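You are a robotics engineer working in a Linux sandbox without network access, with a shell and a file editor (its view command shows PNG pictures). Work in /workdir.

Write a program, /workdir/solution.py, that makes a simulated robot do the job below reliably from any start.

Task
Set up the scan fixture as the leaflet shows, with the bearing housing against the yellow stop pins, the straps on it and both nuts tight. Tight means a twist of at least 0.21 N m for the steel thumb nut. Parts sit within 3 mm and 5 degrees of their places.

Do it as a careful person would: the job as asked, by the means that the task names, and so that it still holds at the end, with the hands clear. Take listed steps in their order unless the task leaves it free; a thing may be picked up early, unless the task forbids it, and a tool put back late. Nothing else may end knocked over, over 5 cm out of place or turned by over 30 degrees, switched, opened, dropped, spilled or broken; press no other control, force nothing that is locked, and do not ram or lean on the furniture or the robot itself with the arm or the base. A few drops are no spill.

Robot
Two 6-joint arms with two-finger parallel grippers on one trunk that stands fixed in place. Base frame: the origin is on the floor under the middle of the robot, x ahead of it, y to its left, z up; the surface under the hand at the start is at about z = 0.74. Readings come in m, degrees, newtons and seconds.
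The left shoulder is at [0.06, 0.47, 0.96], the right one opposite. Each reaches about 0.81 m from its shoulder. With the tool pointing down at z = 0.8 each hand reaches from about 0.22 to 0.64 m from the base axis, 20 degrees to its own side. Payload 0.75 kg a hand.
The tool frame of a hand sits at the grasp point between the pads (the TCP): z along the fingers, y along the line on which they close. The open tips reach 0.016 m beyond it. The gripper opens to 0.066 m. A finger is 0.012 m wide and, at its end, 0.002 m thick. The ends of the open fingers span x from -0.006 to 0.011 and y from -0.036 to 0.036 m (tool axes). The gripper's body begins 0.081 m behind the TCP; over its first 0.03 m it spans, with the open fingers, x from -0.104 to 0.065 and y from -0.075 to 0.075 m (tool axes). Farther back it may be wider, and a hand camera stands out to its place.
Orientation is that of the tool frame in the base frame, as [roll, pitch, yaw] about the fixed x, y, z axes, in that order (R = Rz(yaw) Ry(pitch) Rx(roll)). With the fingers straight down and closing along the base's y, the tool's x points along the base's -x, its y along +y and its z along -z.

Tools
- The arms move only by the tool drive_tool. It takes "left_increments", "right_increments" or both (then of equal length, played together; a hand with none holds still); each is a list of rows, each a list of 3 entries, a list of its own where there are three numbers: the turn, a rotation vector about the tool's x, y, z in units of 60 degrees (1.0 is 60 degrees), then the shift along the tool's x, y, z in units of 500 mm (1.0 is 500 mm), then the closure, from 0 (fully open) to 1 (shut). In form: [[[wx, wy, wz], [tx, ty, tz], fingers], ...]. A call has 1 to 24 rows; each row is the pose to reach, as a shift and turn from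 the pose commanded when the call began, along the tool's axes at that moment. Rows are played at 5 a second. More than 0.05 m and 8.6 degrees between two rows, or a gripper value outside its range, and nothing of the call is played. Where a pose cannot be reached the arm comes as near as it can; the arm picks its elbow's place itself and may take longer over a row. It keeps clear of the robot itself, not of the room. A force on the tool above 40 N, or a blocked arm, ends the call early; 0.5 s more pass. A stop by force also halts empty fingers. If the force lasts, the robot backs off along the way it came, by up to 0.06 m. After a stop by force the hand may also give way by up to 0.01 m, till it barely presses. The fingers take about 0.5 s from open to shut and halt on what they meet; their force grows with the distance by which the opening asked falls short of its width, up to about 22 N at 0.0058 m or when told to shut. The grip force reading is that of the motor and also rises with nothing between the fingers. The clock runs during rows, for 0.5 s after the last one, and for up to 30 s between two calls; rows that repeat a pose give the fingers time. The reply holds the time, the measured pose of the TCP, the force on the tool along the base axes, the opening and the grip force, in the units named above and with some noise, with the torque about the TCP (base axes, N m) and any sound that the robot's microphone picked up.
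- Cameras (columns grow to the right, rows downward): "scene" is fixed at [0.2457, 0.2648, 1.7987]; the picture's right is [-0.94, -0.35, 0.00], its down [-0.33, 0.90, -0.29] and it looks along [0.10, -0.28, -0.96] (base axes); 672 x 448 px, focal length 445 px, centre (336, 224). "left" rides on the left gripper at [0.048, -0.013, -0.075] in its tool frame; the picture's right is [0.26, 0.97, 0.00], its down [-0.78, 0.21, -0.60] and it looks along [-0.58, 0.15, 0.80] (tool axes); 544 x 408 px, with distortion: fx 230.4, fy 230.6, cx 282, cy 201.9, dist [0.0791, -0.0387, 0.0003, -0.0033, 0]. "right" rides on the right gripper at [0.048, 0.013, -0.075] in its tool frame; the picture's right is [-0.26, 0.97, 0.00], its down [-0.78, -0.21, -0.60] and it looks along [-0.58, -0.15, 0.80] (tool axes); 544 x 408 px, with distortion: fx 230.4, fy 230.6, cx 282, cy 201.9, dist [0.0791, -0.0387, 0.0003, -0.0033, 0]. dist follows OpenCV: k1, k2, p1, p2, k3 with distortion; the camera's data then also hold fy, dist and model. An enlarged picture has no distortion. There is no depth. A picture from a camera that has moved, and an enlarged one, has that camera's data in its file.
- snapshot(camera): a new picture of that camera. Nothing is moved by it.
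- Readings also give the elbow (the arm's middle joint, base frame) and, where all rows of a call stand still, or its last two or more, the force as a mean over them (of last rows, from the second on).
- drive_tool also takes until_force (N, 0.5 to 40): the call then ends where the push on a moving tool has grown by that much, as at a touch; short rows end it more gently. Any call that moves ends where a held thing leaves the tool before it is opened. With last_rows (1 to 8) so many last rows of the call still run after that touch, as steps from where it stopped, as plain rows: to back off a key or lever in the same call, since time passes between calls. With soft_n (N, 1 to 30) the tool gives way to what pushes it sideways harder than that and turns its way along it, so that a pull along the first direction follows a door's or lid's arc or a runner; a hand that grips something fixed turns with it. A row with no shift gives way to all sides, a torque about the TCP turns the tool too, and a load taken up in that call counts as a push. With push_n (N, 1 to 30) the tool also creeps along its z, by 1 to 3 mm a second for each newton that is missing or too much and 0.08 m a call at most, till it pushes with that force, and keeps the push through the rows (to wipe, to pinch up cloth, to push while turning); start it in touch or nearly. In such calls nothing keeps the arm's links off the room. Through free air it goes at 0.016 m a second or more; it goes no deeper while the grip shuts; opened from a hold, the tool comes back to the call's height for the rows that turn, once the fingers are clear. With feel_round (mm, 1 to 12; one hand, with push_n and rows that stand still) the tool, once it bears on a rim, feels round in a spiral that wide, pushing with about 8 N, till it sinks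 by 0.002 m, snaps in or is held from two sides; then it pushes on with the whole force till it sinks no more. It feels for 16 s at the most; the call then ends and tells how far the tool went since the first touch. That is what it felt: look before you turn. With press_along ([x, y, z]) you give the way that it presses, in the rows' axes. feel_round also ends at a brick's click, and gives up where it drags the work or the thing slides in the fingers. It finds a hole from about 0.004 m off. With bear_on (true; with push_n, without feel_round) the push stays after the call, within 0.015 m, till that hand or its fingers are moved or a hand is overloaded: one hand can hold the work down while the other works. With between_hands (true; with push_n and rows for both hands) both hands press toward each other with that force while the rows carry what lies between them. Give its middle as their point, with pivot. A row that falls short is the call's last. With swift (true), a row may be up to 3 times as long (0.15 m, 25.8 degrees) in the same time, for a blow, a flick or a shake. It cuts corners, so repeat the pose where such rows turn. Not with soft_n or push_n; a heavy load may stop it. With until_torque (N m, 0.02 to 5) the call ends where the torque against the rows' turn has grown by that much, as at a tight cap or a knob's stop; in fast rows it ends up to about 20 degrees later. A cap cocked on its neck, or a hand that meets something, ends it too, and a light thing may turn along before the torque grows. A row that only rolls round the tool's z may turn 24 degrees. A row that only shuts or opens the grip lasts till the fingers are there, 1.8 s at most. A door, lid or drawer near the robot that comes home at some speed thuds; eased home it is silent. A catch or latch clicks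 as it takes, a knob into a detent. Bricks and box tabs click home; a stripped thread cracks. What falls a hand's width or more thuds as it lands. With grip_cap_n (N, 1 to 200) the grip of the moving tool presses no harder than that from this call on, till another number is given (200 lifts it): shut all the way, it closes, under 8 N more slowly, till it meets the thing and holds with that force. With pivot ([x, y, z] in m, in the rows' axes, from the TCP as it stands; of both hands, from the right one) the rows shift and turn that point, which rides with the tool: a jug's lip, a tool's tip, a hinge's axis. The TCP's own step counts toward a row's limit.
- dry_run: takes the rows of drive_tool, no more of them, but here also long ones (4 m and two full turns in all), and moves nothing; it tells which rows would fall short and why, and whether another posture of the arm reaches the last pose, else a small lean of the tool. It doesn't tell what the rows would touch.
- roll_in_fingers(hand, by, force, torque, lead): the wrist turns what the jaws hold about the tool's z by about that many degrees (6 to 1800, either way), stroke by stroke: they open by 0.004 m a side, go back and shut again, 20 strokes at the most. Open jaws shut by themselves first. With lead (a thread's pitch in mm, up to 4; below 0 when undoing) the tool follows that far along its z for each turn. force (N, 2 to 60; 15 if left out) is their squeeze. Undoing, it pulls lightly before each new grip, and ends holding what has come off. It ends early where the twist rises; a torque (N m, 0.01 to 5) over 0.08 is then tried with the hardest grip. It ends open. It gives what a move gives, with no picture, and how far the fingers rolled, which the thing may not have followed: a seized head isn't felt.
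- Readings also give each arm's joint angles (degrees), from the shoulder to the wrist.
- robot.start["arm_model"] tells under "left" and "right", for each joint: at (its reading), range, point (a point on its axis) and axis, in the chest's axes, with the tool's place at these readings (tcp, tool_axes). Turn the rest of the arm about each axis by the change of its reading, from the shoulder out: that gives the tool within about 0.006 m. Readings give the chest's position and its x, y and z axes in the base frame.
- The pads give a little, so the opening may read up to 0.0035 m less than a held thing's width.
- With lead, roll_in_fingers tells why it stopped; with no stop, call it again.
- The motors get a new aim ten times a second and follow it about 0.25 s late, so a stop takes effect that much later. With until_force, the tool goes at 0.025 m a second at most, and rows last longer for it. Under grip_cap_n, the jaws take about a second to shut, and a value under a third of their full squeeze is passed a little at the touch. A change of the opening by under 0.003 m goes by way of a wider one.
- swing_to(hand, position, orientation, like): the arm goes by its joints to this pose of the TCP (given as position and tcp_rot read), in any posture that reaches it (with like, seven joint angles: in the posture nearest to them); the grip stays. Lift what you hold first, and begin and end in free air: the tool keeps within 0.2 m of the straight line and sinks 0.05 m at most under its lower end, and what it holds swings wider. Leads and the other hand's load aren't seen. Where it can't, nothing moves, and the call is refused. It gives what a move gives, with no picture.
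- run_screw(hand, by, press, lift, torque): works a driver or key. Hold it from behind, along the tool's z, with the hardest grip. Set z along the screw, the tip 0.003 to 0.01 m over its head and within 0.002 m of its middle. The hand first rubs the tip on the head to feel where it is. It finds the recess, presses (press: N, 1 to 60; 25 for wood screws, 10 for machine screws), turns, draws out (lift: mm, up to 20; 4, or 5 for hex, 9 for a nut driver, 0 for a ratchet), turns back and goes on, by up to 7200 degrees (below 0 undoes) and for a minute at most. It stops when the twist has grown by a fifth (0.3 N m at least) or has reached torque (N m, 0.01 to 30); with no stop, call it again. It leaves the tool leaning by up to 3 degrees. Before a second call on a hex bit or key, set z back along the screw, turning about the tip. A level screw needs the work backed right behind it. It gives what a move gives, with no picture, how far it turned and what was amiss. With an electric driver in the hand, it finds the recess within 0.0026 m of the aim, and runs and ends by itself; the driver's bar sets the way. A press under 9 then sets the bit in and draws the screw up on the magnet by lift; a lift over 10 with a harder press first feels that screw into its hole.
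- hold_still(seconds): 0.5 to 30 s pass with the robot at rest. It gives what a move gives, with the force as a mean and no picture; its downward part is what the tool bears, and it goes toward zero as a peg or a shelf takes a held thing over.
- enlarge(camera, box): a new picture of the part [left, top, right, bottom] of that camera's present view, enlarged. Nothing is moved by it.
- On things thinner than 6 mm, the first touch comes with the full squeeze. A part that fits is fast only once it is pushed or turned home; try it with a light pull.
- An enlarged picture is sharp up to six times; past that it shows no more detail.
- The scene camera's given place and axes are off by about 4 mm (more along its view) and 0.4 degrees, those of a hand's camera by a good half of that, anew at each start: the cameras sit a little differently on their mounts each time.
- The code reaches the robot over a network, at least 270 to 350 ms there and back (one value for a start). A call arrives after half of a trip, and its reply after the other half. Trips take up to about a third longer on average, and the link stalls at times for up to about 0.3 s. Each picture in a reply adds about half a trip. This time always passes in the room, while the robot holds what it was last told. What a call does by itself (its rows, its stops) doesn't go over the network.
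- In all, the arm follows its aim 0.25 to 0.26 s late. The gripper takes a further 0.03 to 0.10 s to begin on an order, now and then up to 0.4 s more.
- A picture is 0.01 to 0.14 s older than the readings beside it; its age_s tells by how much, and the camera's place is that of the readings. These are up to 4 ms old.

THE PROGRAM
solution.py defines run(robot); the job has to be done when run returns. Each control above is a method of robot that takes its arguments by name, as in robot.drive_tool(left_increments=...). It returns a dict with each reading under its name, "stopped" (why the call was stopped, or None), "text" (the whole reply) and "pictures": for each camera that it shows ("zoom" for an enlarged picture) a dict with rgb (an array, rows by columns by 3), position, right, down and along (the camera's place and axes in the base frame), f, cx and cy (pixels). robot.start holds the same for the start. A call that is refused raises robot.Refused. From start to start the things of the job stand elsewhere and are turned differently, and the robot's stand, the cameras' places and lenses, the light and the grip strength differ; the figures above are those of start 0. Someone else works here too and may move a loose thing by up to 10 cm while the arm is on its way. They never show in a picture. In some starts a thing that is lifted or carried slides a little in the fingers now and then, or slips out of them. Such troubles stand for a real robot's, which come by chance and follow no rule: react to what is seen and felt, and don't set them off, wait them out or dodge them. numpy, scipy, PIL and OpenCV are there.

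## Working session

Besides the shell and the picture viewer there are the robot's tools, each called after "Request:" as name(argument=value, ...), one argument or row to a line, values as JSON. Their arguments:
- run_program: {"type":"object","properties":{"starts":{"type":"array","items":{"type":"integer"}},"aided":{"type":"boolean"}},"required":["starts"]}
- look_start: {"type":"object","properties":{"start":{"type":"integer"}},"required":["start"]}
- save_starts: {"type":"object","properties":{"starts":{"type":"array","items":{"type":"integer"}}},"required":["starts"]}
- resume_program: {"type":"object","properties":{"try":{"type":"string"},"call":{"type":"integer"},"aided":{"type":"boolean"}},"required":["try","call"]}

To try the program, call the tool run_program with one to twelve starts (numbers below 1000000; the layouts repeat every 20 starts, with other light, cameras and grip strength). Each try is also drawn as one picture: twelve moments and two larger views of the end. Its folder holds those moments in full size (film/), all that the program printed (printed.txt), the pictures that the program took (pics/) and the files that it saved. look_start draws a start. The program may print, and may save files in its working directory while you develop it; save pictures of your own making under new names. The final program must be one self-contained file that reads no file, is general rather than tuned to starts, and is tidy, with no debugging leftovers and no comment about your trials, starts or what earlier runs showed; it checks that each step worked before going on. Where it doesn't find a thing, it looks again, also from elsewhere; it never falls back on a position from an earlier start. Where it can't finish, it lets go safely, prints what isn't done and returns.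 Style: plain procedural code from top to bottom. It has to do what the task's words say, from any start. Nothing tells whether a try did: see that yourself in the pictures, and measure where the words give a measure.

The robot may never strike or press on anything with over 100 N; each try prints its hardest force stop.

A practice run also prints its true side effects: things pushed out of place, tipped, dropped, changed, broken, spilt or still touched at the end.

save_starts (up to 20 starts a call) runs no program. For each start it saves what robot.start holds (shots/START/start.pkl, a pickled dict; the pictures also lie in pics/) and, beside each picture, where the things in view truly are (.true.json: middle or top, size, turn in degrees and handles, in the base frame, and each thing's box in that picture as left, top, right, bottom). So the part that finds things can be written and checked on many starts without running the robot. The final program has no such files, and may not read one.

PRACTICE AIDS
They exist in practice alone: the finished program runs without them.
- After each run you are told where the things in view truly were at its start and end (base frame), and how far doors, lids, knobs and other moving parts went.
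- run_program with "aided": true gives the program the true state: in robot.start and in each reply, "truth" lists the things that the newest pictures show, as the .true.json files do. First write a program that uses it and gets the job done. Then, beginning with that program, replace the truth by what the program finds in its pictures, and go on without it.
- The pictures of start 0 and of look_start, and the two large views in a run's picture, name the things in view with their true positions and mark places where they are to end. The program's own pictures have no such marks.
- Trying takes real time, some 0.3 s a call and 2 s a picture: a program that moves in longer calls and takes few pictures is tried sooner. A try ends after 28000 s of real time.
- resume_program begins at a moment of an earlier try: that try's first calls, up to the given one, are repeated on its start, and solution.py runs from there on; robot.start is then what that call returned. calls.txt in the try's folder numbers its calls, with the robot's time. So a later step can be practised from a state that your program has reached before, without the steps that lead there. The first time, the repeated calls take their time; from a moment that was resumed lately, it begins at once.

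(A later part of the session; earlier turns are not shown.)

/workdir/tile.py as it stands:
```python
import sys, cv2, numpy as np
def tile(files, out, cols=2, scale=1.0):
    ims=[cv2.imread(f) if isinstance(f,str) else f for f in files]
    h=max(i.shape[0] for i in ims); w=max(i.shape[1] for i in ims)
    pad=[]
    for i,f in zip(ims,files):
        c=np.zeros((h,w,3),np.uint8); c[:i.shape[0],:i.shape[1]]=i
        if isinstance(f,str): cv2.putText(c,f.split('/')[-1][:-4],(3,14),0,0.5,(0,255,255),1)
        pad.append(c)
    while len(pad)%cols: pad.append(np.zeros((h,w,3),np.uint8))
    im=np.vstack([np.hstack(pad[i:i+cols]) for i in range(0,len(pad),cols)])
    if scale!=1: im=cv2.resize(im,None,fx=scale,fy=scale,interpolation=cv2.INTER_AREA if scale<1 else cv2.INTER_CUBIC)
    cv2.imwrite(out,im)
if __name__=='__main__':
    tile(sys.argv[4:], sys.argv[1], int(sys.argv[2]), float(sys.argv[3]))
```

View /tmp/r137.png

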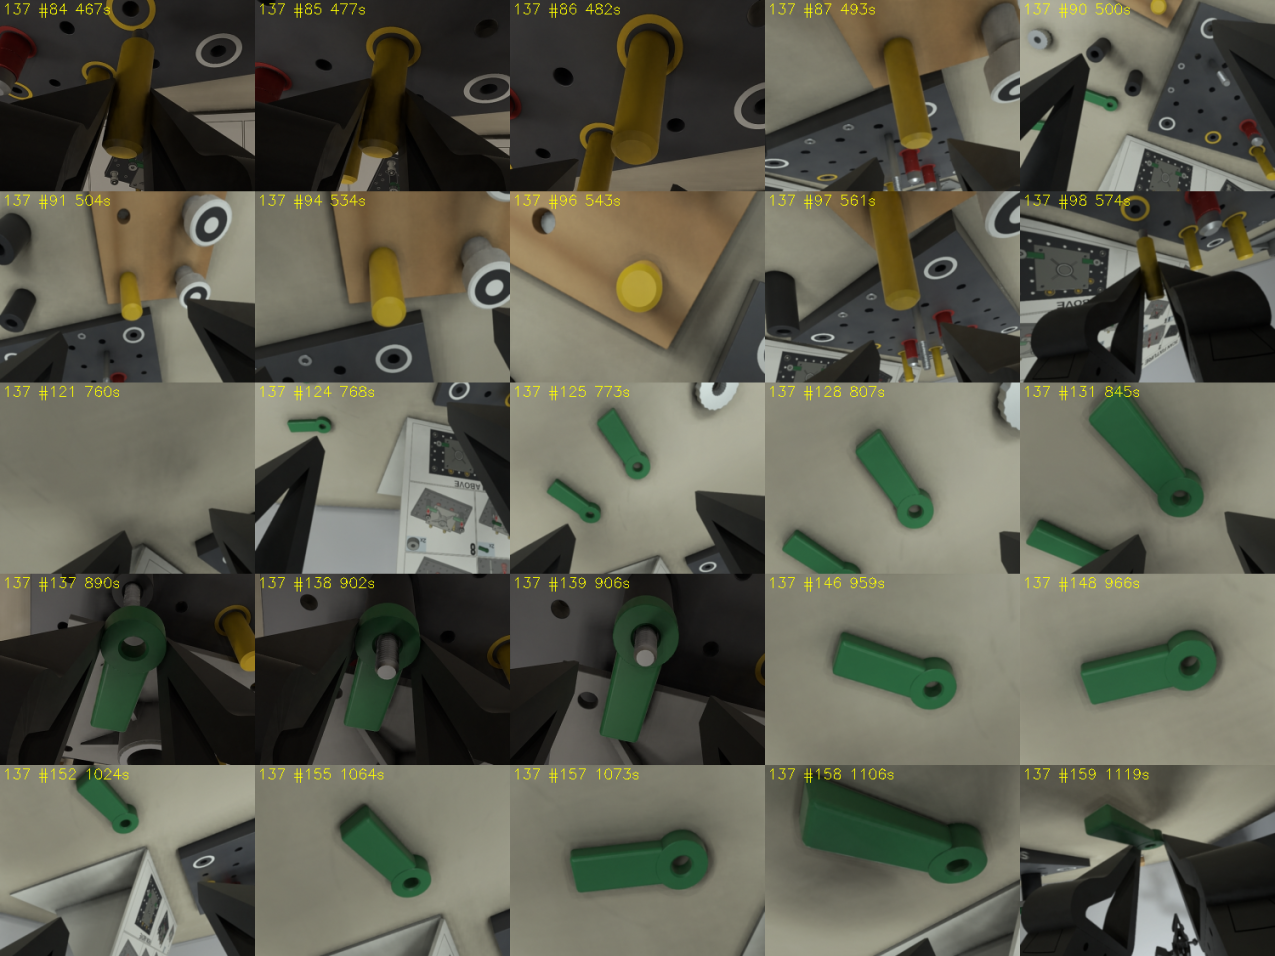

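View /tmp/r144.png

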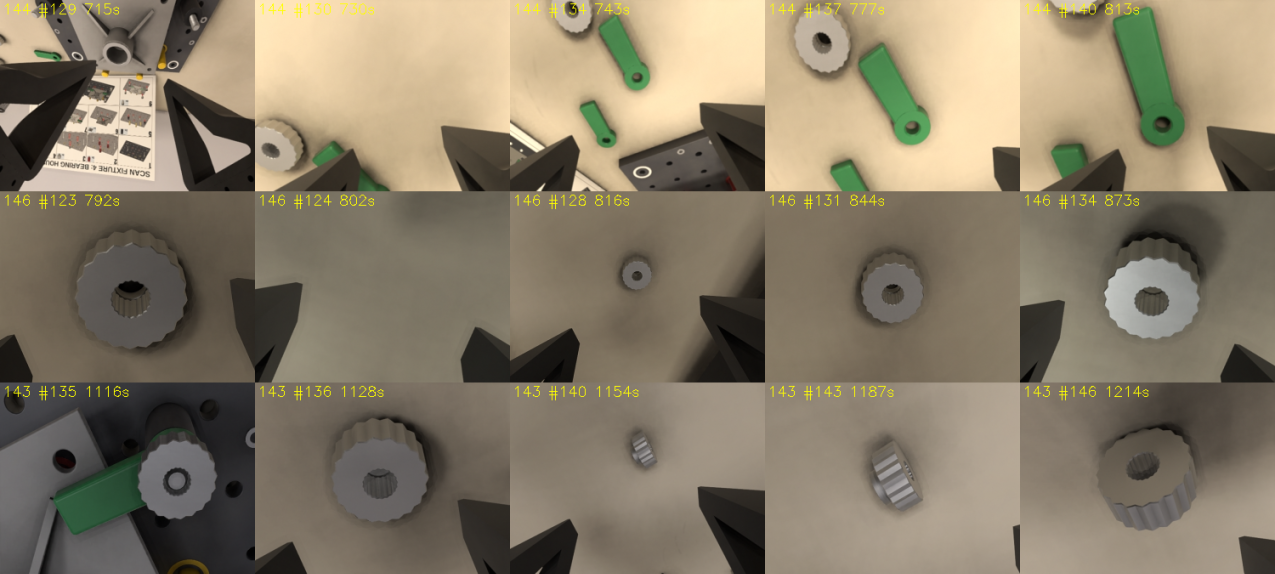

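Request:
run_program(
  starts=[148,149,150,151,152,153,154,155,157,177,197,217],
)

```text
start 148: the program ran to its end; ended at 1633 s after 765 calls; force stops 0; side effects: none; picture: runs/026_start148/film.png
truly, at the start (base frame, m): red standoff middle [0.527, 0.332, 0.769], turned -95.0 degrees; rest button middle [0.478, 0.336, 0.762], turned -95.0 degrees; yellow stop pin middle [0.428, -0.198, 0.781], turned -86.0 degrees; red standoff middle [0.523, 0.284, 0.769], turned -95.0 degrees; yellow stop pin middle [0.431, -0.246, 0.781], turned -86.0 degrees; red standoff middle [0.519, 0.236, 0.769], turned -95.0 degrees; rest button middle [0.469, 0.24, 0.762], turned -95.0 degrees; yellow stop pin middle [0.435, -0.294, 0.781], turned -86.0 degrees; white target post middle [0.378, -0.202, 0.774], turned -86.0 degrees; white target post middle [0.381, -0.249, 0.774], turned -86.0 degrees; white target post middle [0.385, -0.297, 0.774], turned -86.0 degrees; white target post middle [0.388, -0.345, 0.774], turned -86.0 degrees; bearing housing middle [0.653, 0.246, 0.76], turned -90.0 degrees; clamp sleeve middle [0.579, -0.186, 0.762], turned -62.0 degrees; green clamp strap middle [0.584, -0.273, 0.745], turned -84.0 degrees; clamp sleeve middle [0.527, -0.304, 0.762], turned -79.0 degrees
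truly, at the end (base frame, m): yellow stop pin middle [0.638, -0.04, 0.776], turned -57.0 degrees; red standoff middle [0.518, -0.04, 0.763], turned -151.0 degrees; yellow stop pin middle [0.598, 0.08, 0.776], turned -57.0 degrees; red standoff middle [0.598, 0.0, 0.763], turned -130.0 degrees; yellow stop pin middle [0.638, 0.04, 0.776], turned -56.0 degrees; white target post middle [0.638, 0.12, 0.769], turned -82.0 degrees; white target post middle [0.478, -0.12, 0.769], turned -81.0 degrees; white target post middle [0.638, -0.12, 0.769], turned -115.0 degrees; white target post middle [0.478, 0.12, 0.769], turned -92.0 degrees; bearing housing middle [0.558, 0.001, 0.814], turned -91.0 degrees; clamp sleeve middle [0.518, -0.1, 0.778], turned -52.0 degrees; green clamp strap middle [0.518, 0.081, 0.805], turned -90.0 degrees; clamp sleeve middle [0.519, 0.1, 0.778], turned -27.0 degrees; green clamp strap middle [0.518, -0.081, 0.805], turned 90.0 degrees; steel thumb nut middle [0.518, -0.1, 0.818], turned -63.0 degrees; steel thumb nut middle [0.518, 0.1, 0.818], turned -72.0 degrees
The left nut has borne 0.51 N m, as the wrist reads it.
The right nut has borne 0.53 N m, as the wrist reads it.
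The fixture is set up.

start 149: the program ran to its end; ended at 1424 s after 690 calls; force stops 0; side effects: none; picture: runs/026_start149/film.png
truly, at the start (base frame, m): red standoff middle [0.482, 0.305, 0.769], turned -89.0 degrees; rest button middle [0.432, 0.304, 0.762], turned -89.0 degrees; yellow stop pin middle [0.407, -0.173, 0.781], turned -77.0 degrees; red standoff middle [0.484, 0.257, 0.769], turned -89.0 degrees; rest button middle [0.434, 0.256, 0.762], turned -89.0 degrees; yellow stop pin middle [0.418, -0.22, 0.781], turned -77.0 degrees; red standoff middle [0.485, 0.209, 0.769], turned -89.0 degrees; rest button middle [0.435, 0.208, 0.762], turned -89.0 degrees; yellow stop pin middle [0.429, -0.266, 0.781], turned -77.0 degrees; white target post middle [0.358, -0.184, 0.774], turned -77.0 degrees; white target post middle [0.369, -0.231, 0.774], turned -77.0 degrees; white target post middle [0.38, -0.278, 0.774], turned -77.0 degrees; white target post middle [0.391, -0.325, 0.774], turned -77.0 degrees; bearing housing middle [0.64, 0.31, 0.76], turned -97.0 degrees; clamp sleeve middle [0.495, -0.218, 0.762], turned -75.0 degrees; green clamp strap middle [0.626, -0.207, 0.745], turned -71.0 degrees
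truly, at the end (base frame, m): yellow stop pin middle [0.638, 0.04, 0.776], turned -53.0 degrees; red standoff middle [0.598, 0.0, 0.763], turned -113.0 degrees; yellow stop pin middle [0.638, -0.039, 0.776], turned -50.0 degrees; yellow stop pin middle [0.598, 0.081, 0.777], turned -43.0 degrees; white target post middle [0.638, 0.12, 0.769], turned -63.0 degrees; white target post middle [0.478, -0.12, 0.769], turned -75.0 degrees; white target post middle [0.638, -0.119, 0.769], turned -117.0 degrees; white target post middle [0.478, 0.121, 0.769], turned -81.0 degrees; bearing housing middle [0.558, 0.001, 0.814], turned -90.0 degrees; clamp sleeve middle [0.518, 0.1, 0.778], turned -32.0 degrees; green clamp strap middle [0.518, -0.081, 0.805], turned 90.0 degrees; clamp sleeve middle [0.518, -0.1, 0.778], turned -82.0 degrees; green clamp strap middle [0.519, 0.081, 0.805], turned -90.0 degrees; steel thumb nut middle [0.518, 0.1, 0.818], turned -65.0 degrees; steel thumb nut middle [0.518, -0.1, 0.818], turned -86.0 degrees; long peg block middle [0.399, -0.249, 0.75], turned -77.0 degrees
The left nut has borne 0.59 N m, as the wrist reads it.
The right nut has borne 0.52 N m, as the wrist reads it.
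The fixture is set up.

start 150: the program ran to its end; ended at 1632 s after 744 calls; force stops 0; side effects: none; picture: runs/026_start150/film.png
truly, at the start (base frame, m): red standoff middle [0.493, 0.307, 0.769], turned -92.0 degrees; rest button middle [0.443, 0.309, 0.762], turned -92.0 degrees; yellow stop pin middle [0.416, -0.175, 0.781], turned -106.0 degrees; red standoff middle [0.491, 0.259, 0.769], turned -92.0 degrees; rest button middle [0.441, 0.261, 0.762], turned -92.0 degrees; yellow stop pin middle [0.403, -0.221, 0.781], turned -106.0 degrees; red standoff middle [0.489, 0.211, 0.769], turned -92.0 degrees; rest button middle [0.439, 0.213, 0.762], turned -92.0 degrees; yellow stop pin middle [0.39, -0.267, 0.781], turned -106.0 degrees; white target post middle [0.368, -0.161, 0.774], turned -106.0 degrees; white target post middle [0.355, -0.207, 0.774], turned -106.0 degrees; white target post middle [0.342, -0.254, 0.774], turned -106.0 degrees; white target post middle [0.328, -0.3, 0.774], turned -106.0 degrees; bearing housing middle [0.637, 0.282, 0.76], turned -86.0 degrees; clamp sleeve middle [0.609, -0.214, 0.762], turned -92.0 degrees; green clamp strap middle [0.68, -0.217, 0.745], turned -105.0 degrees
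truly, at the end (base frame, m): yellow stop pin middle [0.638, -0.04, 0.776], turned -141.0 degrees; red standoff middle [0.518, -0.04, 0.763], turned -84.0 degrees; rest button middle [0.518, 0.04, 0.783], turned -116.0 degrees; yellow stop pin middle [0.598, 0.081, 0.777], turned -70.0 degrees; red standoff middle [0.518, 0.04, 0.763], turned -76.0 degrees; rest button middle [0.518, -0.04, 0.783], turned -64.0 degrees; yellow stop pin middle [0.638, 0.04, 0.776], turned -79.0 degrees; white target post middle [0.638, 0.12, 0.769], turned -73.0 degrees; white target post middle [0.478, 0.12, 0.769], turned -48.0 degrees; white target post middle [0.638, -0.12, 0.769], turned -152.0 degrees; white target post middle [0.478, -0.12, 0.769], turned -99.0 degrees; bearing housing middle [0.558, 0.001, 0.814], turned -90.0 degrees; clamp sleeve middle [0.518, -0.101, 0.778], turned -79.0 degrees; green clamp strap middle [0.518, 0.081, 0.805], turned -92.0 degrees; clamp sleeve middle [0.518, 0.1, 0.778], turned -51.0 degrees; green clamp strap middle [0.518, -0.081, 0.805], turned 90.0 degrees
Recovering: looking for a standoff.
The left nut has borne 0.36 N m, as the wrist reads it.
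The right nut has borne 0.48 N m, as the wrist reads it.
The fixture is set up.

start 151: the program ran to its end; ended at 1445 s after 702 calls; force stops 0; side effects: none; picture: runs/026_start151/film.png
truly, at the start (base frame, m): red standoff middle [0.469, 0.329, 0.769], turned -92.0 degrees; rest button middle [0.419, 0.33, 0.762], turned -92.0 degrees; yellow stop pin middle [0.402, -0.082, 0.781], turned -79.0 degrees; red standoff middle [0.467, 0.281, 0.769], turned -92.0 degrees; rest button middle [0.418, 0.282, 0.762], turned -92.0 degrees; yellow stop pin middle [0.411, -0.129, 0.781], turned -79.0 degrees; red standoff middle [0.466, 0.233, 0.769], turned -92.0 degrees; rest button middle [0.416, 0.234, 0.762], turned -92.0 degrees; yellow stop pin middle [0.42, -0.176, 0.781], turned -79.0 degrees; white target post middle [0.353, -0.092, 0.774], turned -79.0 degrees; white target post middle [0.362, -0.139, 0.774], turned -79.0 degrees; white target post middle [0.371, -0.186, 0.774], turned -79.0 degrees; white target post middle [0.381, -0.233, 0.774], turned -79.0 degrees; bearing housing middle [0.614, 0.302, 0.76], turned -81.0 degrees; clamp sleeve middle [0.553, -0.173, 0.762], turned -94.0 degrees; green clamp strap middle [0.684, -0.227, 0.745], turned -102.0 degrees
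truly, at the end (base frame, m): yellow stop pin middle [0.638, 0.04, 0.776], turned -37.0 degrees; yellow stop pin middle [0.598, 0.081, 0.776], turned -55.0 degrees; yellow stop pin middle [0.638, -0.04, 0.777], turned -111.0 degrees; white target post middle [0.638, 0.12, 0.769], turned -48.0 degrees; white target post middle [0.478, 0.12, 0.769], turned -75.0 degrees; white target post middle [0.478, -0.12, 0.769], turned -81.0 degrees; white target post middle [0.638, -0.119, 0.769], turned -124.0 degrees; bearing housing middle [0.559, 0.001, 0.814], turned -90.0 degrees; clamp sleeve middle [0.517, 0.101, 0.778], turned -72.0 degrees; green clamp strap middle [0.517, 0.08, 0.805], turned -92.0 degrees; clamp sleeve middle [0.518, -0.1, 0.778], turned -82.0 degrees; green clamp strap middle [0.519, -0.081, 0.805], turned 90.0 degrees; steel thumb nut middle [0.518, 0.1, 0.818], turned -95.0 degrees; steel thumb nut middle [0.518, -0.1, 0.818], turned -61.0 degrees; short peg block middle [0.443, 0.281, 0.75], turned -92.0 degrees; long peg block middle [0.391, -0.158, 0.75], turned -79.0 degrees
The left nut has borne 0.51 N m, as the wrist reads it.
The right nut has borne 0.54 N m, as the wrist reads it.
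The fixture is set up.

start 152: the program ran to its end; ended at 1592 s after 724 calls; force stops 0; side effects: none; picture: runs/026_start152/film.png
truly, at the start (base frame, m): red standoff middle [0.493, 0.305, 0.769], turned -69.0 degrees; rest button middle [0.446, 0.287, 0.762], turned -69.0 degrees; yellow stop pin middle [0.421, -0.215, 0.781], turned -120.0 degrees; red standoff middle [0.51, 0.26, 0.769], turned -69.0 degrees; rest button middle [0.463, 0.242, 0.762], turned -69.0 degrees; yellow stop pin middle [0.397, -0.257, 0.781], turned -120.0 degrees; red standoff middle [0.527, 0.215, 0.769], turned -69.0 degrees; rest button middle [0.48, 0.197, 0.762], turned -69.0 degrees; yellow stop pin middle [0.373, -0.299, 0.781], turned -120.0 degrees; white target post middle [0.378, -0.19, 0.774], turned -120.0 degrees; white target post middle [0.354, -0.232, 0.774], turned -120.0 degrees; white target post middle [0.33, -0.274, 0.774], turned -120.0 degrees; white target post middle [0.306, -0.315, 0.774], turned -120.0 degrees; bearing housing middle [0.656, 0.268, 0.76], turned -90.0 degrees; clamp sleeve middle [0.576, -0.207, 0.762], turned -73.0 degrees; green clamp strap middle [0.649, -0.211, 0.745], turned -77.0 degrees
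truly, at the end (base frame, m): red standoff middle [0.598, 0.0, 0.763], turned -99.0 degrees; yellow stop pin middle [0.598, 0.081, 0.777], turned -106.0 degrees; yellow stop pin middle [0.638, 0.04, 0.776], turned -102.0 degrees; yellow stop pin middle [0.638, -0.04, 0.776], turned -144.0 degrees; white target post middle [0.638, 0.12, 0.769], turned -107.0 degrees; white target post middle [0.478, -0.12, 0.769], turned -119.0 degrees; white target post middle [0.638, -0.12, 0.769], turned -164.0 degrees; white target post middle [0.478, 0.12, 0.769], turned -154.0 degrees; bearing housing middle [0.558, 0.002, 0.814], turned -90.0 degrees; clamp sleeve middle [0.518, -0.1, 0.778], turned -61.0 degrees; green clamp strap middle [0.518, -0.082, 0.805], turned 90.0 degrees; clamp sleeve middle [0.518, 0.1, 0.778], turned -38.0 degrees; green clamp strap middle [0.518, 0.081, 0.805], turned -90.0 degrees; steel thumb nut middle [0.518, 0.1, 0.818], turned -90.0 degrees; steel thumb nut middle [0.518, -0.1, 0.818], turned -64.0 degrees; long peg block middle [0.363, -0.265, 0.75], turned -120.0 degrees
The left nut has borne 0.61 N m, as the wrist reads it.
The right nut has borne 0.57 N m, as the wrist reads it.
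The fixture is set up.

start 153: the program ran to its end; ended at 1565 s after 745 calls; force stops 0; side effects: none; picture: runs/026_start153/film.png
truly, at the start (base frame, m): red standoff middle [0.421, 0.321, 0.769], turned -68.0 degrees; rest button middle [0.374, 0.303, 0.762], turned -68.0 degrees; yellow stop pin middle [0.4, -0.146, 0.781], turned -80.0 degrees; red standoff middle [0.439, 0.276, 0.769], turned -68.0 degrees; rest button middle [0.392, 0.258, 0.762], turned -68.0 degrees; yellow stop pin middle [0.409, -0.194, 0.781], turned -80.0 degrees; red standoff middle [0.456, 0.232, 0.769], turned -68.0 degrees; rest button middle [0.41, 0.213, 0.762], turned -68.0 degrees; yellow stop pin middle [0.417, -0.241, 0.781], turned -80.0 degrees; white target post middle [0.351, -0.155, 0.774], turned -80.0 degrees; white target post middle [0.359, -0.202, 0.774], turned -80.0 degrees; white target post middle [0.367, -0.249, 0.774], turned -80.0 degrees; white target post middle [0.376, -0.297, 0.774], turned -80.0 degrees; bearing housing middle [0.601, 0.273, 0.76], turned -66.0 degrees; clamp sleeve middle [0.558, -0.191, 0.762], turned -64.0 degrees; green clamp strap middle [0.658, -0.22, 0.745], turned -96.0 degrees
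truly, at the end (base frame, m): rest button middle [0.518, 0.039, 0.783], turned -44.0 degrees; yellow stop pin middle [0.638, 0.04, 0.776], turned -56.0 degrees; red standoff middle [0.518, -0.04, 0.763], turned -51.0 degrees; yellow stop pin middle [0.639, -0.04, 0.777], turned -112.0 degrees; red standoff middle [0.518, 0.04, 0.763], turned -52.0 degrees; white target post middle [0.638, 0.12, 0.769], turned -45.0 degrees; white target post middle [0.478, 0.12, 0.769], turned -24.0 degrees; white target post middle [0.478, -0.12, 0.769], turned -76.0 degrees; white target post middle [0.638, -0.12, 0.769], turned -116.0 degrees; bearing housing middle [0.558, 0.002, 0.814], turned -90.0 degrees; clamp sleeve middle [0.518, 0.101, 0.778], turned -21.0 degrees; green clamp strap middle [0.518, 0.081, 0.805], turned -91.0 degrees; clamp sleeve middle [0.518, -0.1, 0.778], turned -92.0 degrees; green clamp strap middle [0.519, -0.081, 0.805], turned 90.0 degrees; steel thumb nut middle [0.518, -0.1, 0.818], turned -153.0 degrees; steel thumb nut middle [0.518, 0.1, 0.818], turned -23.0 degrees
The left nut has borne 0.54 N m, as the wrist reads it.
The right nut has borne 0.56 N m, as the wrist reads it.
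The fixture is set up.

start 154: the program ran to its end; ended at 2215 s after 896 calls; force stops 0; side effects: none; picture: runs/026_start154/film.png
truly, at the start (base frame, m): red standoff middle [0.476, 0.333, 0.769], turned -80.0 degrees; rest button middle [0.427, 0.325, 0.762], turned -80.0 degrees; yellow stop pin middle [0.373, -0.198, 0.781], turned -64.0 degrees; red standoff middle [0.485, 0.286, 0.769], turned -80.0 degrees; rest button middle [0.435, 0.277, 0.762], turned -80.0 degrees; yellow stop pin middle [0.394, -0.241, 0.781], turned -64.0 degrees; red standoff middle [0.493, 0.239, 0.769], turned -80.0 degrees; rest button middle [0.444, 0.23, 0.762], turned -80.0 degrees; yellow stop pin middle [0.415, -0.284, 0.781], turned -64.0 degrees; white target post middle [0.328, -0.22, 0.774], turned -64.0 degrees; white target post middle [0.349, -0.263, 0.774], turned -64.0 degrees; white target post middle [0.37, -0.306, 0.774], turned -64.0 degrees; white target post middle [0.391, -0.349, 0.774], turned -64.0 degrees; bearing housing middle [0.632, 0.305, 0.76], turned -96.0 degrees; clamp sleeve middle [0.584, -0.213, 0.762], turned -76.0 degrees; green clamp strap middle [0.669, -0.202, 0.745], turned -99.0 degrees
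truly, at the end (base frame, m): yellow stop pin middle [0.638, 0.04, 0.776], turned -66.0 degrees; red standoff middle [0.598, 0.0, 0.763], turned -107.0 degrees; yellow stop pin middle [0.598, 0.082, 0.777], turned -42.0 degrees; yellow stop pin middle [0.638, -0.04, 0.776], turned -122.0 degrees; white target post middle [0.638, 0.12, 0.769], turned -46.0 degrees; white target post middle [0.638, -0.12, 0.769], turned -26.0 degrees; white target post middle [0.478, -0.12, 0.769], turned -59.0 degrees; white target post middle [0.478, 0.12, 0.769], turned -75.0 degrees; bearing housing middle [0.558, 0.002, 0.814], turned -90.0 degrees; clamp sleeve middle [0.518, -0.099, 0.778], turned -63.0 degrees; green clamp strap middle [0.518, -0.08, 0.805], turned 90.0 degrees; clamp sleeve middle [0.518, 0.1, 0.778], turned -67.0 degrees; green clamp strap middle [0.518, 0.081, 0.805], turned -90.0 degrees; steel thumb nut middle [0.518, -0.1, 0.818], turned -73.0 degrees; steel thumb nut middle [0.518, 0.1, 0.818], turned -56.0 degrees; long peg block middle [0.382, -0.274, 0.75], turned -64.0 degrees
Recovering: looking for a housing.
Recovering: the nut slipped out of the fingers.
Recovering: looking for a nut.
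Recovering: the nut slipped out of the fingers.
Recovering: looking for a nut.
The left nut has borne 0.67 N m, as the wrist reads it.
The right nut has borne 0.50 N m, as the wrist reads it.
The fixture is set up.

start 155: the program ran to its end; ended at 1649 s after 769 calls; force stops 0; side effects: none; picture: runs/026_start155/film.png
truly, at the start (base frame, m): red standoff middle [0.505, 0.312, 0.769], turned -87.0 degrees; rest button middle [0.455, 0.309, 0.762], turned -87.0 degrees; yellow stop pin middle [0.49, -0.22, 0.781], turned -90.0 degrees; red standoff middle [0.508, 0.264, 0.769], turned -87.0 degrees; rest button middle [0.458, 0.261, 0.762], turned -87.0 degrees; yellow stop pin middle [0.491, -0.268, 0.781], turned -90.0 degrees; red standoff middle [0.51, 0.216, 0.769], turned -87.0 degrees; rest button middle [0.46, 0.213, 0.762], turned -87.0 degrees; yellow stop pin middle [0.491, -0.316, 0.781], turned -90.0 degrees; white target post middle [0.44, -0.22, 0.774], turned -90.0 degrees; white target post middle [0.441, -0.268, 0.774], turned -90.0 degrees; white target post middle [0.441, -0.316, 0.774], turned -90.0 degrees; white target post middle [0.441, -0.364, 0.774], turned -90.0 degrees; bearing housing middle [0.646, 0.315, 0.76], turned -90.0 degrees; clamp sleeve middle [0.574, -0.193, 0.762], turned -103.0 degrees; green clamp strap middle [0.677, -0.214, 0.745], turned -103.0 degrees
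truly, at the end (base frame, m): yellow stop pin middle [0.638, -0.04, 0.776], turned -55.0 degrees; red standoff middle [0.518, -0.04, 0.763], turned -148.0 degrees; yellow stop pin middle [0.598, 0.08, 0.777], turned -55.0 degrees; red standoff middle [0.598, 0.0, 0.763], turned -118.0 degrees; yellow stop pin middle [0.638, 0.04, 0.777], turned -50.0 degrees; white target post middle [0.478, -0.12, 0.769], turned -83.0 degrees; white target post middle [0.638, -0.12, 0.769], turned -126.0 degrees; white target post middle [0.478, 0.12, 0.769], turned -97.0 degrees; white target post middle [0.638, 0.12, 0.769], turned -92.0 degrees; bearing housing middle [0.559, 0.001, 0.814], turned -90.0 degrees; clamp sleeve middle [0.518, 0.1, 0.778], turned -58.0 degrees; green clamp strap middle [0.517, -0.082, 0.805], turned 90.0 degrees; clamp sleeve middle [0.518, -0.1, 0.778], turned -55.0 degrees; green clamp strap middle [0.517, 0.081, 0.805], turned -90.0 degrees; steel thumb nut middle [0.518, -0.1, 0.818], turned -95.0 degrees; steel thumb nut middle [0.518, 0.1, 0.818], turned -90.0 degrees
Recovering: the strap slipped out of the fingers.
Recovering: looking for a strap.
The left nut has borne 0.55 N m, as the wrist reads it.
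The right nut has borne 0.59 N m, as the wrist reads it.
The fixture is set up.

start 157: the program ran to its end; ended at 1745 s after 775 calls; force stops 0; side effects: none; picture: runs/026_start157/film.png
truly, at the start (base frame, m): red standoff middle [0.446, 0.326, 0.769], turned -99.0 degrees; rest button middle [0.396, 0.333, 0.762], turned -99.0 degrees; yellow stop pin middle [0.469, -0.193, 0.781], turned -99.0 degrees; red standoff middle [0.439, 0.278, 0.769], turned -99.0 degrees; rest button middle [0.389, 0.286, 0.762], turned -99.0 degrees; yellow stop pin middle [0.462, -0.241, 0.781], turned -99.0 degrees; red standoff middle [0.431, 0.231, 0.769], turned -99.0 degrees; rest button middle [0.382, 0.238, 0.762], turned -99.0 degrees; yellow stop pin middle [0.455, -0.288, 0.781], turned -99.0 degrees; white target post middle [0.42, -0.186, 0.774], turned -99.0 degrees; white target post middle [0.412, -0.233, 0.774], turned -99.0 degrees; white target post middle [0.405, -0.28, 0.774], turned -99.0 degrees; white target post middle [0.398, -0.328, 0.774], turned -99.0 degrees; bearing housing middle [0.573, 0.309, 0.76], turned -81.0 degrees; clamp sleeve middle [0.55, -0.249, 0.762], turned -111.0 degrees; green clamp strap middle [0.639, -0.235, 0.745], turned -94.0 degrees
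truly, at the end (base frame, m): yellow stop pin middle [0.638, -0.039, 0.776], turned -128.0 degrees; yellow stop pin middle [0.598, 0.081, 0.777], turned -68.0 degrees; red standoff middle [0.598, 0.0, 0.763], turned -125.0 degrees; yellow stop pin middle [0.638, 0.04, 0.777], turned -103.0 degrees; white target post middle [0.478, -0.12, 0.769], turned -92.0 degrees; white target post middle [0.638, 0.12, 0.769], turned -87.0 degrees; bearing housing middle [0.559, 0.002, 0.814], turned -91.0 degrees; clamp sleeve middle [0.518, -0.1, 0.778], turned -103.0 degrees; steel thumb nut middle [0.518, 0.1, 0.818], turned -96.0 degrees; short peg block middle [0.414, 0.282, 0.75], turned -99.0 degrees; long peg block middle [0.433, -0.261, 0.75], turned -99.0 degrees
Recovering: looking for a strap.
Recovering: looking for a strap.
The left nut has borne 0.46 N m, as the wrist reads it.
The right nut has borne 0.57 N m, as the wrist reads it.
The fixture is set up.

start 177: the program ran to its end; ended at 1882 s after 831 calls; force stops 0; side effects: none; picture: runs/026_start177/film.png
truly, at the start (base frame, m): red standoff middle [0.446, 0.326, 0.769], turned -99.0 degrees; rest button middle [0.397, 0.333, 0.762], turned -99.0 degrees; yellow stop pin middle [0.469, -0.193, 0.781], turned -99.0 degrees; red standoff middle [0.439, 0.278, 0.769], turned -99.0 degrees; rest button middle [0.389, 0.286, 0.762], turned -99.0 degrees; yellow stop pin middle [0.462, -0.241, 0.781], turned -99.0 degrees; red standoff middle [0.431, 0.231, 0.769], turned -99.0 degrees; rest button middle [0.382, 0.238, 0.762], turned -99.0 degrees; yellow stop pin middle [0.454, -0.288, 0.781], turned -99.0 degrees; white target post middle [0.42, -0.186, 0.774],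 turned -99.0 degrees; white target post middle [0.412, -0.233, 0.774], turned -99.0 degrees; white target post middle [0.405, -0.281, 0.774], turned -99.0 degrees; white target post middle [0.398, -0.328, 0.774], turned -99.0 degrees; bearing housing middle [0.573, 0.309, 0.76], turned -81.0 degrees; clamp sleeve middle [0.55, -0.249, 0.762], turned -111.0 degrees; green clamp strap middle [0.638, -0.235, 0.745], turned -94.0 degrees
truly, at the end (base frame, m): yellow stop pin middle [0.638, -0.04, 0.777], turned -127.0 degrees; yellow stop pin middle [0.598, 0.08, 0.776], turned -65.0 degrees; red standoff middle [0.598, 0.0, 0.763], turned -129.0 degrees; yellow stop pin middle [0.64, 0.04, 0.777], turned -63.0 degrees; white target post middle [0.638, -0.12, 0.769], turned -138.0 degrees; white target post middle [0.478, -0.12, 0.769], turned -92.0 degrees; white target post middle [0.478, 0.12, 0.769], turned -113.0 degrees; white target post middle [0.638, 0.12, 0.769], turned -88.0 degrees; bearing housing middle [0.559, 0.001, 0.814], turned -90.0 degrees; clamp sleeve middle [0.518, 0.099, 0.778], turned -73.0 degrees; green clamp strap middle [0.518, 0.081, 0.805], turned -90.0 degrees; clamp sleeve middle [0.518, -0.1, 0.778], turned -104.0 degrees; green clamp strap middle [0.519, -0.081, 0.805], turned 90.0 degrees; steel thumb nut middle [0.518, 0.1, 0.818], turned -88.0 degrees; steel thumb nut middle [0.518, -0.1, 0.818], turned -101.0 degrees; short peg block middle [0.414, 0.282, 0.75], turned -99.0 degrees
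Recovering: the strap slipped out of the fingers.
Recovering: looking for a strap.
Recovering: looking for a strap.
Recovering: looking for a strap.
The left nut has borne 0.53 N m, as the wrist reads it.
The right nut has borne 0.50 N m, as the wrist reads it.
The fixture is set up.

start 197: the program ran to its end; ended at 1913 s after 817 calls; force stops 0; side effects: none; picture: runs/026_start197/film.png
truly, at the start (base frame, m): red standoff middle [0.446, 0.326, 0.769], turned -99.0 degrees; rest button middle [0.397, 0.333, 0.762], turned -99.0 degrees; yellow stop pin middle [0.469, -0.193, 0.781], turned -99.0 degrees; red standoff middle [0.439, 0.278, 0.769], turned -99.0 degrees; rest button middle [0.389, 0.286, 0.762], turned -99.0 degrees; yellow stop pin middle [0.462, -0.241, 0.781], turned -99.0 degrees; red standoff middle [0.431, 0.231, 0.769], turned -99.0 degrees; rest button middle [0.382, 0.238, 0.762], turned -99.0 degrees; yellow stop pin middle [0.454, -0.288, 0.781], turned -99.0 degrees; white target post middle [0.42, -0.186, 0.774], turned -99.0 degrees; white target post middle [0.412, -0.233, 0.774], turned -99.0 degrees; white target post middle [0.405, -0.281, 0.774], turned -99.0 degrees; white target post middle [0.398, -0.328, 0.774], turned -99.0 degrees; bearing housing middle [0.573, 0.309, 0.76], turned -81.0 degrees; clamp sleeve middle [0.55, -0.249, 0.762], turned -111.0 degrees; green clamp strap middle [0.638, -0.235, 0.745], turned -94.0 degrees
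truly, at the end (base frame, m): yellow stop pin middle [0.638, -0.04, 0.776], turned -128.0 degrees; red standoff middle [0.518, -0.04, 0.763], turned -150.0 degrees; yellow stop pin middle [0.598, 0.082, 0.777], turned -67.0 degrees; red standoff middle [0.598, 0.0, 0.763], turned -127.0 degrees; yellow stop pin middle [0.638, 0.04, 0.776], turned -63.0 degrees; white target post middle [0.638, -0.12, 0.769], turned -136.0 degrees; white target post middle [0.478, -0.12, 0.769], turned -93.0 degrees; white target post middle [0.478, 0.12, 0.769], turned -113.0 degrees; white target post middle [0.638, 0.12, 0.769], turned -88.0 degrees; bearing housing middle [0.558, 0.003, 0.814], turned -90.0 degrees; clamp sleeve middle [0.517, 0.1, 0.778], turned -62.0 degrees; green clamp strap middle [0.518, 0.082, 0.805], turned -91.0 degrees; clamp sleeve middle [0.518, -0.099, 0.778], turned -103.0 degrees; green clamp strap middle [0.518, -0.082, 0.805], turned 90.0 degrees; steel thumb nut middle [0.518, 0.1, 0.818], turned -99.0 degrees; steel thumb nut middle [0.518, -0.1, 0.818], turned -100.0 degrees
Recovering: looking for a strap.
Recovering: looking for a strap.
Recovering: the strap has turned in the fingers.
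Recovering: looking for a strap.
The left nut has borne 0.60 N m, as the wrist reads it.
The right nut has borne 0.49 N m, as the wrist reads it.
The fixture is set up.

start 217: the program ran to its end; ended at 1791 s after 785 calls; force stops 0; side effects: none; picture: runs/026_start217/film.png
truly, at the start (base frame, m): red standoff middle [0.446, 0.326, 0.769], turned -99.0 degrees; rest button middle [0.397, 0.333, 0.762], turned -99.0 degrees; yellow stop pin middle [0.469, -0.193, 0.781], turned -99.0 degrees; red standoff middle [0.439, 0.278, 0.769], turned -99.0 degrees; rest button middle [0.389, 0.286, 0.762], turned -99.0 degrees; yellow stop pin middle [0.462, -0.241, 0.781], turned -99.0 degrees; red standoff middle [0.431, 0.231, 0.769], turned -99.0 degrees; rest button middle [0.382, 0.238, 0.762], turned -99.0 degrees; yellow stop pin middle [0.454, -0.288, 0.781], turned -99.0 degrees; white target post middle [0.42, -0.186, 0.774], turned -99.0 degrees; white target post middle [0.412, -0.233, 0.774], turned -99.0 degrees; white target post middle [0.405, -0.281, 0.774], turned -99.0 degrees; white target post middle [0.398, -0.328, 0.774], turned -99.0 degrees; bearing housing middle [0.573, 0.309, 0.76], turned -81.0 degrees; clamp sleeve middle [0.55, -0.249, 0.762], turned -111.0 degrees; green clamp strap middle [0.638, -0.235, 0.745], turned -94.0 degrees
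truly, at the end (base frame, m): yellow stop pin middle [0.638, -0.04, 0.776], turned -128.0 degrees; yellow stop pin middle [0.598, 0.081, 0.777], turned -68.0 degrees; red standoff middle [0.598, 0.0, 0.763], turned -126.0 degrees; yellow stop pin middle [0.639, 0.04, 0.777], turned -61.0 degrees; white target post middle [0.638, -0.12, 0.769], turned -137.0 degrees; white target post middle [0.478, -0.12, 0.769], turned -93.0 degrees; white target post middle [0.478, 0.12, 0.769], turned -113.0 degrees; white target post middle [0.638, 0.12, 0.769], turned -88.0 degrees; bearing housing middle [0.559, 0.002, 0.814], turned -91.0 degrees; clamp sleeve middle [0.518, 0.099, 0.778], turned -63.0 degrees; green clamp strap middle [0.517, 0.082, 0.805], turned -91.0 degrees; clamp sleeve middle [0.519, -0.1, 0.778], turned -104.0 degrees; green clamp strap middle [0.517, -0.081, 0.805], turned 90.0 degrees; steel thumb nut middle [0.518, 0.1, 0.818], turned -95.0 degrees; steel thumb nut middle [0.518, -0.1, 0.818], turned -102.0 degrees; short peg block middle [0.414, 0.282, 0.75], turned -99.0 degrees
Recovering: looking for a strap.
Recovering: looking for a strap.
The left nut has borne 0.50 N m, as the wrist reads it.
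The right nut has borne 0.54 N m, as the wrist reads it.
The fixture is set up.
```

```bash
cd /workdir && md5sum solution.py old/final_ctx9b.py && wc -l solution.py && ls runs | tail -30 && cat dev/picsat.py
```

```text
7a374855fc54512e2e95f353f4ef1735  solution.py
7a374855fc54512e2e95f353f4ef1735  old/final_ctx9b.py
2005 solution.py
024_start130
024_start131
024_start132
024_start133
024_start134
024_start135
025_start136
025_start137
025_start138
025_start139
025_start140
025_start141
025_start142
025_start143
025_start144
025_start145
025_start146
025_start147
026_start148
026_start149
026_start150
026_start151
026_start152
026_start153
026_start154
026_start155
026_start157
026_start177
026_start197
026_start217
import os,glob,sys
sys.path.insert(0,'/workdir')
from tile import tile
def pictures(r):
    calls=[(float(l.split()[1]),l.split()[-1]) for l in open(f'/workdir/runs/{r}/calls.txt') if l.split() and l.split()[0].isdigit()]
    calls=[c for c in calls if c[1] in('enlarge','snapshot')]
    pics=sorted((f for f in glob.glob(f'/workdir/runs/{r}/pics/*.png') if int(os.path.basename(f).split('_')[0])>0),key=lambda f:int(os.path.basename(f).split('_')[0]))
    return list(zip([c[0] for c in calls][::-1],pics[::-1]))[::-1]
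```

```bash
cd /workdir && for s in 150 157; do echo "=== $s"; ls runs/026_start$s; cat runs/026_start$s/printed.txt; ls runs/026_start$s/pics | wc -l; tail -40 runs/026_start$s/calls.txt | cut -c1-200; done
```

```text
=== 150
calls.txt
film
film.png
pics
printed.txt
solution.py
Recovering: looking for a standoff.
The left nut has borne 0.36 N m, as the wrist reads it.
The right nut has borne 0.48 N m, as the wrist reads it.
The fixture is set up.
380
705 1552.8 s drive_tool
706 1555.0 s drive_tool
707 1555.3 s enlarge
708 1557.5 s drive_tool
709 1560.0 s drive_tool
710 1560.4 s enlarge
711 1564.8 s drive_tool
712 1569.3 s drive_tool
713 1569.7 s enlarge
714 1572.6 s drive_tool
715 1573.9 s drive_tool
716 1576.2 s drive_tool
717 1581.3 s drive_tool
718 1581.7 s snapshot
719 1582.4 s enlarge
720 1584.8 s drive_tool
721 1586.3 s drive_tool
722 1587.7 s drive_tool
723 1590.2 s drive_tool
724 1592.4 s drive_tool
725 1592.7 s enlarge
726 1594.9 s drive_tool
727 1597.4 s drive_tool
728 1597.8 s enlarge
729 1602.2 s drive_tool
730 1602.6 s enlarge
731 1605.7 s drive_tool
732 1606.9 s drive_tool
733 1609.2 s drive_tool
734 1613.7 s drive_tool
735 1614.1 s snapshot
736 1614.7 s enlarge
737 1617.3 s drive_tool
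738 1620.0 s drive_tool
739 1622.1 s drive_tool
740 1622.5 s enlarge
741 1624.6 s drive_tool
742 1627.1 s drive_tool
743 1627.5 s enlarge
744 1631.7 s drive_tool
=== 157
calls.txt
film
film.png
pics
printed.txt
solution.py
Recovering: looking for a strap.
Recovering: looking for a strap.
The left nut has borne 0.46 N m, as the wrist reads it.
The right nut has borne 0.57 N m, as the wrist reads it.
The fixture is set up.
388
736 1669.8 s enlarge
737 1672.0 s drive_tool
738 1674.5 s drive_tool
739 1674.8 s enlarge
740 1679.5 s drive_tool
741 1679.8 s enlarge
742 1682.8 s drive_tool
743 1684.3 s drive_tool
744 1685.8 s drive_tool
745 1687.0 s drive_tool
746 1689.4 s drive_tool
747 1693.9 s drive_tool
748 1694.2 s snapshot
749 1695.0 s enlarge
750 1697.5 s drive_tool
751 1699.0 s drive_tool
752 1700.5 s drive_tool
753 1703.4 s drive_tool
754 1705.5 s drive_tool
755 1705.8 s enlarge
756 1707.9 s drive_tool
757 1710.4 s drive_tool
758 1710.7 s enlarge
759 1714.7 s drive_tool
760 1715.0 s enlarge
761 1718.0 s drive_tool
762 1719.4 s drive_tool
763 1720.7 s drive_tool
764 1722.9 s drive_tool
765 1727.0 s drive_tool
766 1727.3 s snapshot
767 1728.0 s enlarge
768 1730.5 s drive_tool
769 1733.2 s drive_tool
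770 1735.2 s drive_tool
771 1735.6 s enlarge
772 1737.7 s drive_tool
773 1740.2 s drive_tool
774 1740.5 s enlarge
775 1744.7 s drive_tool
```

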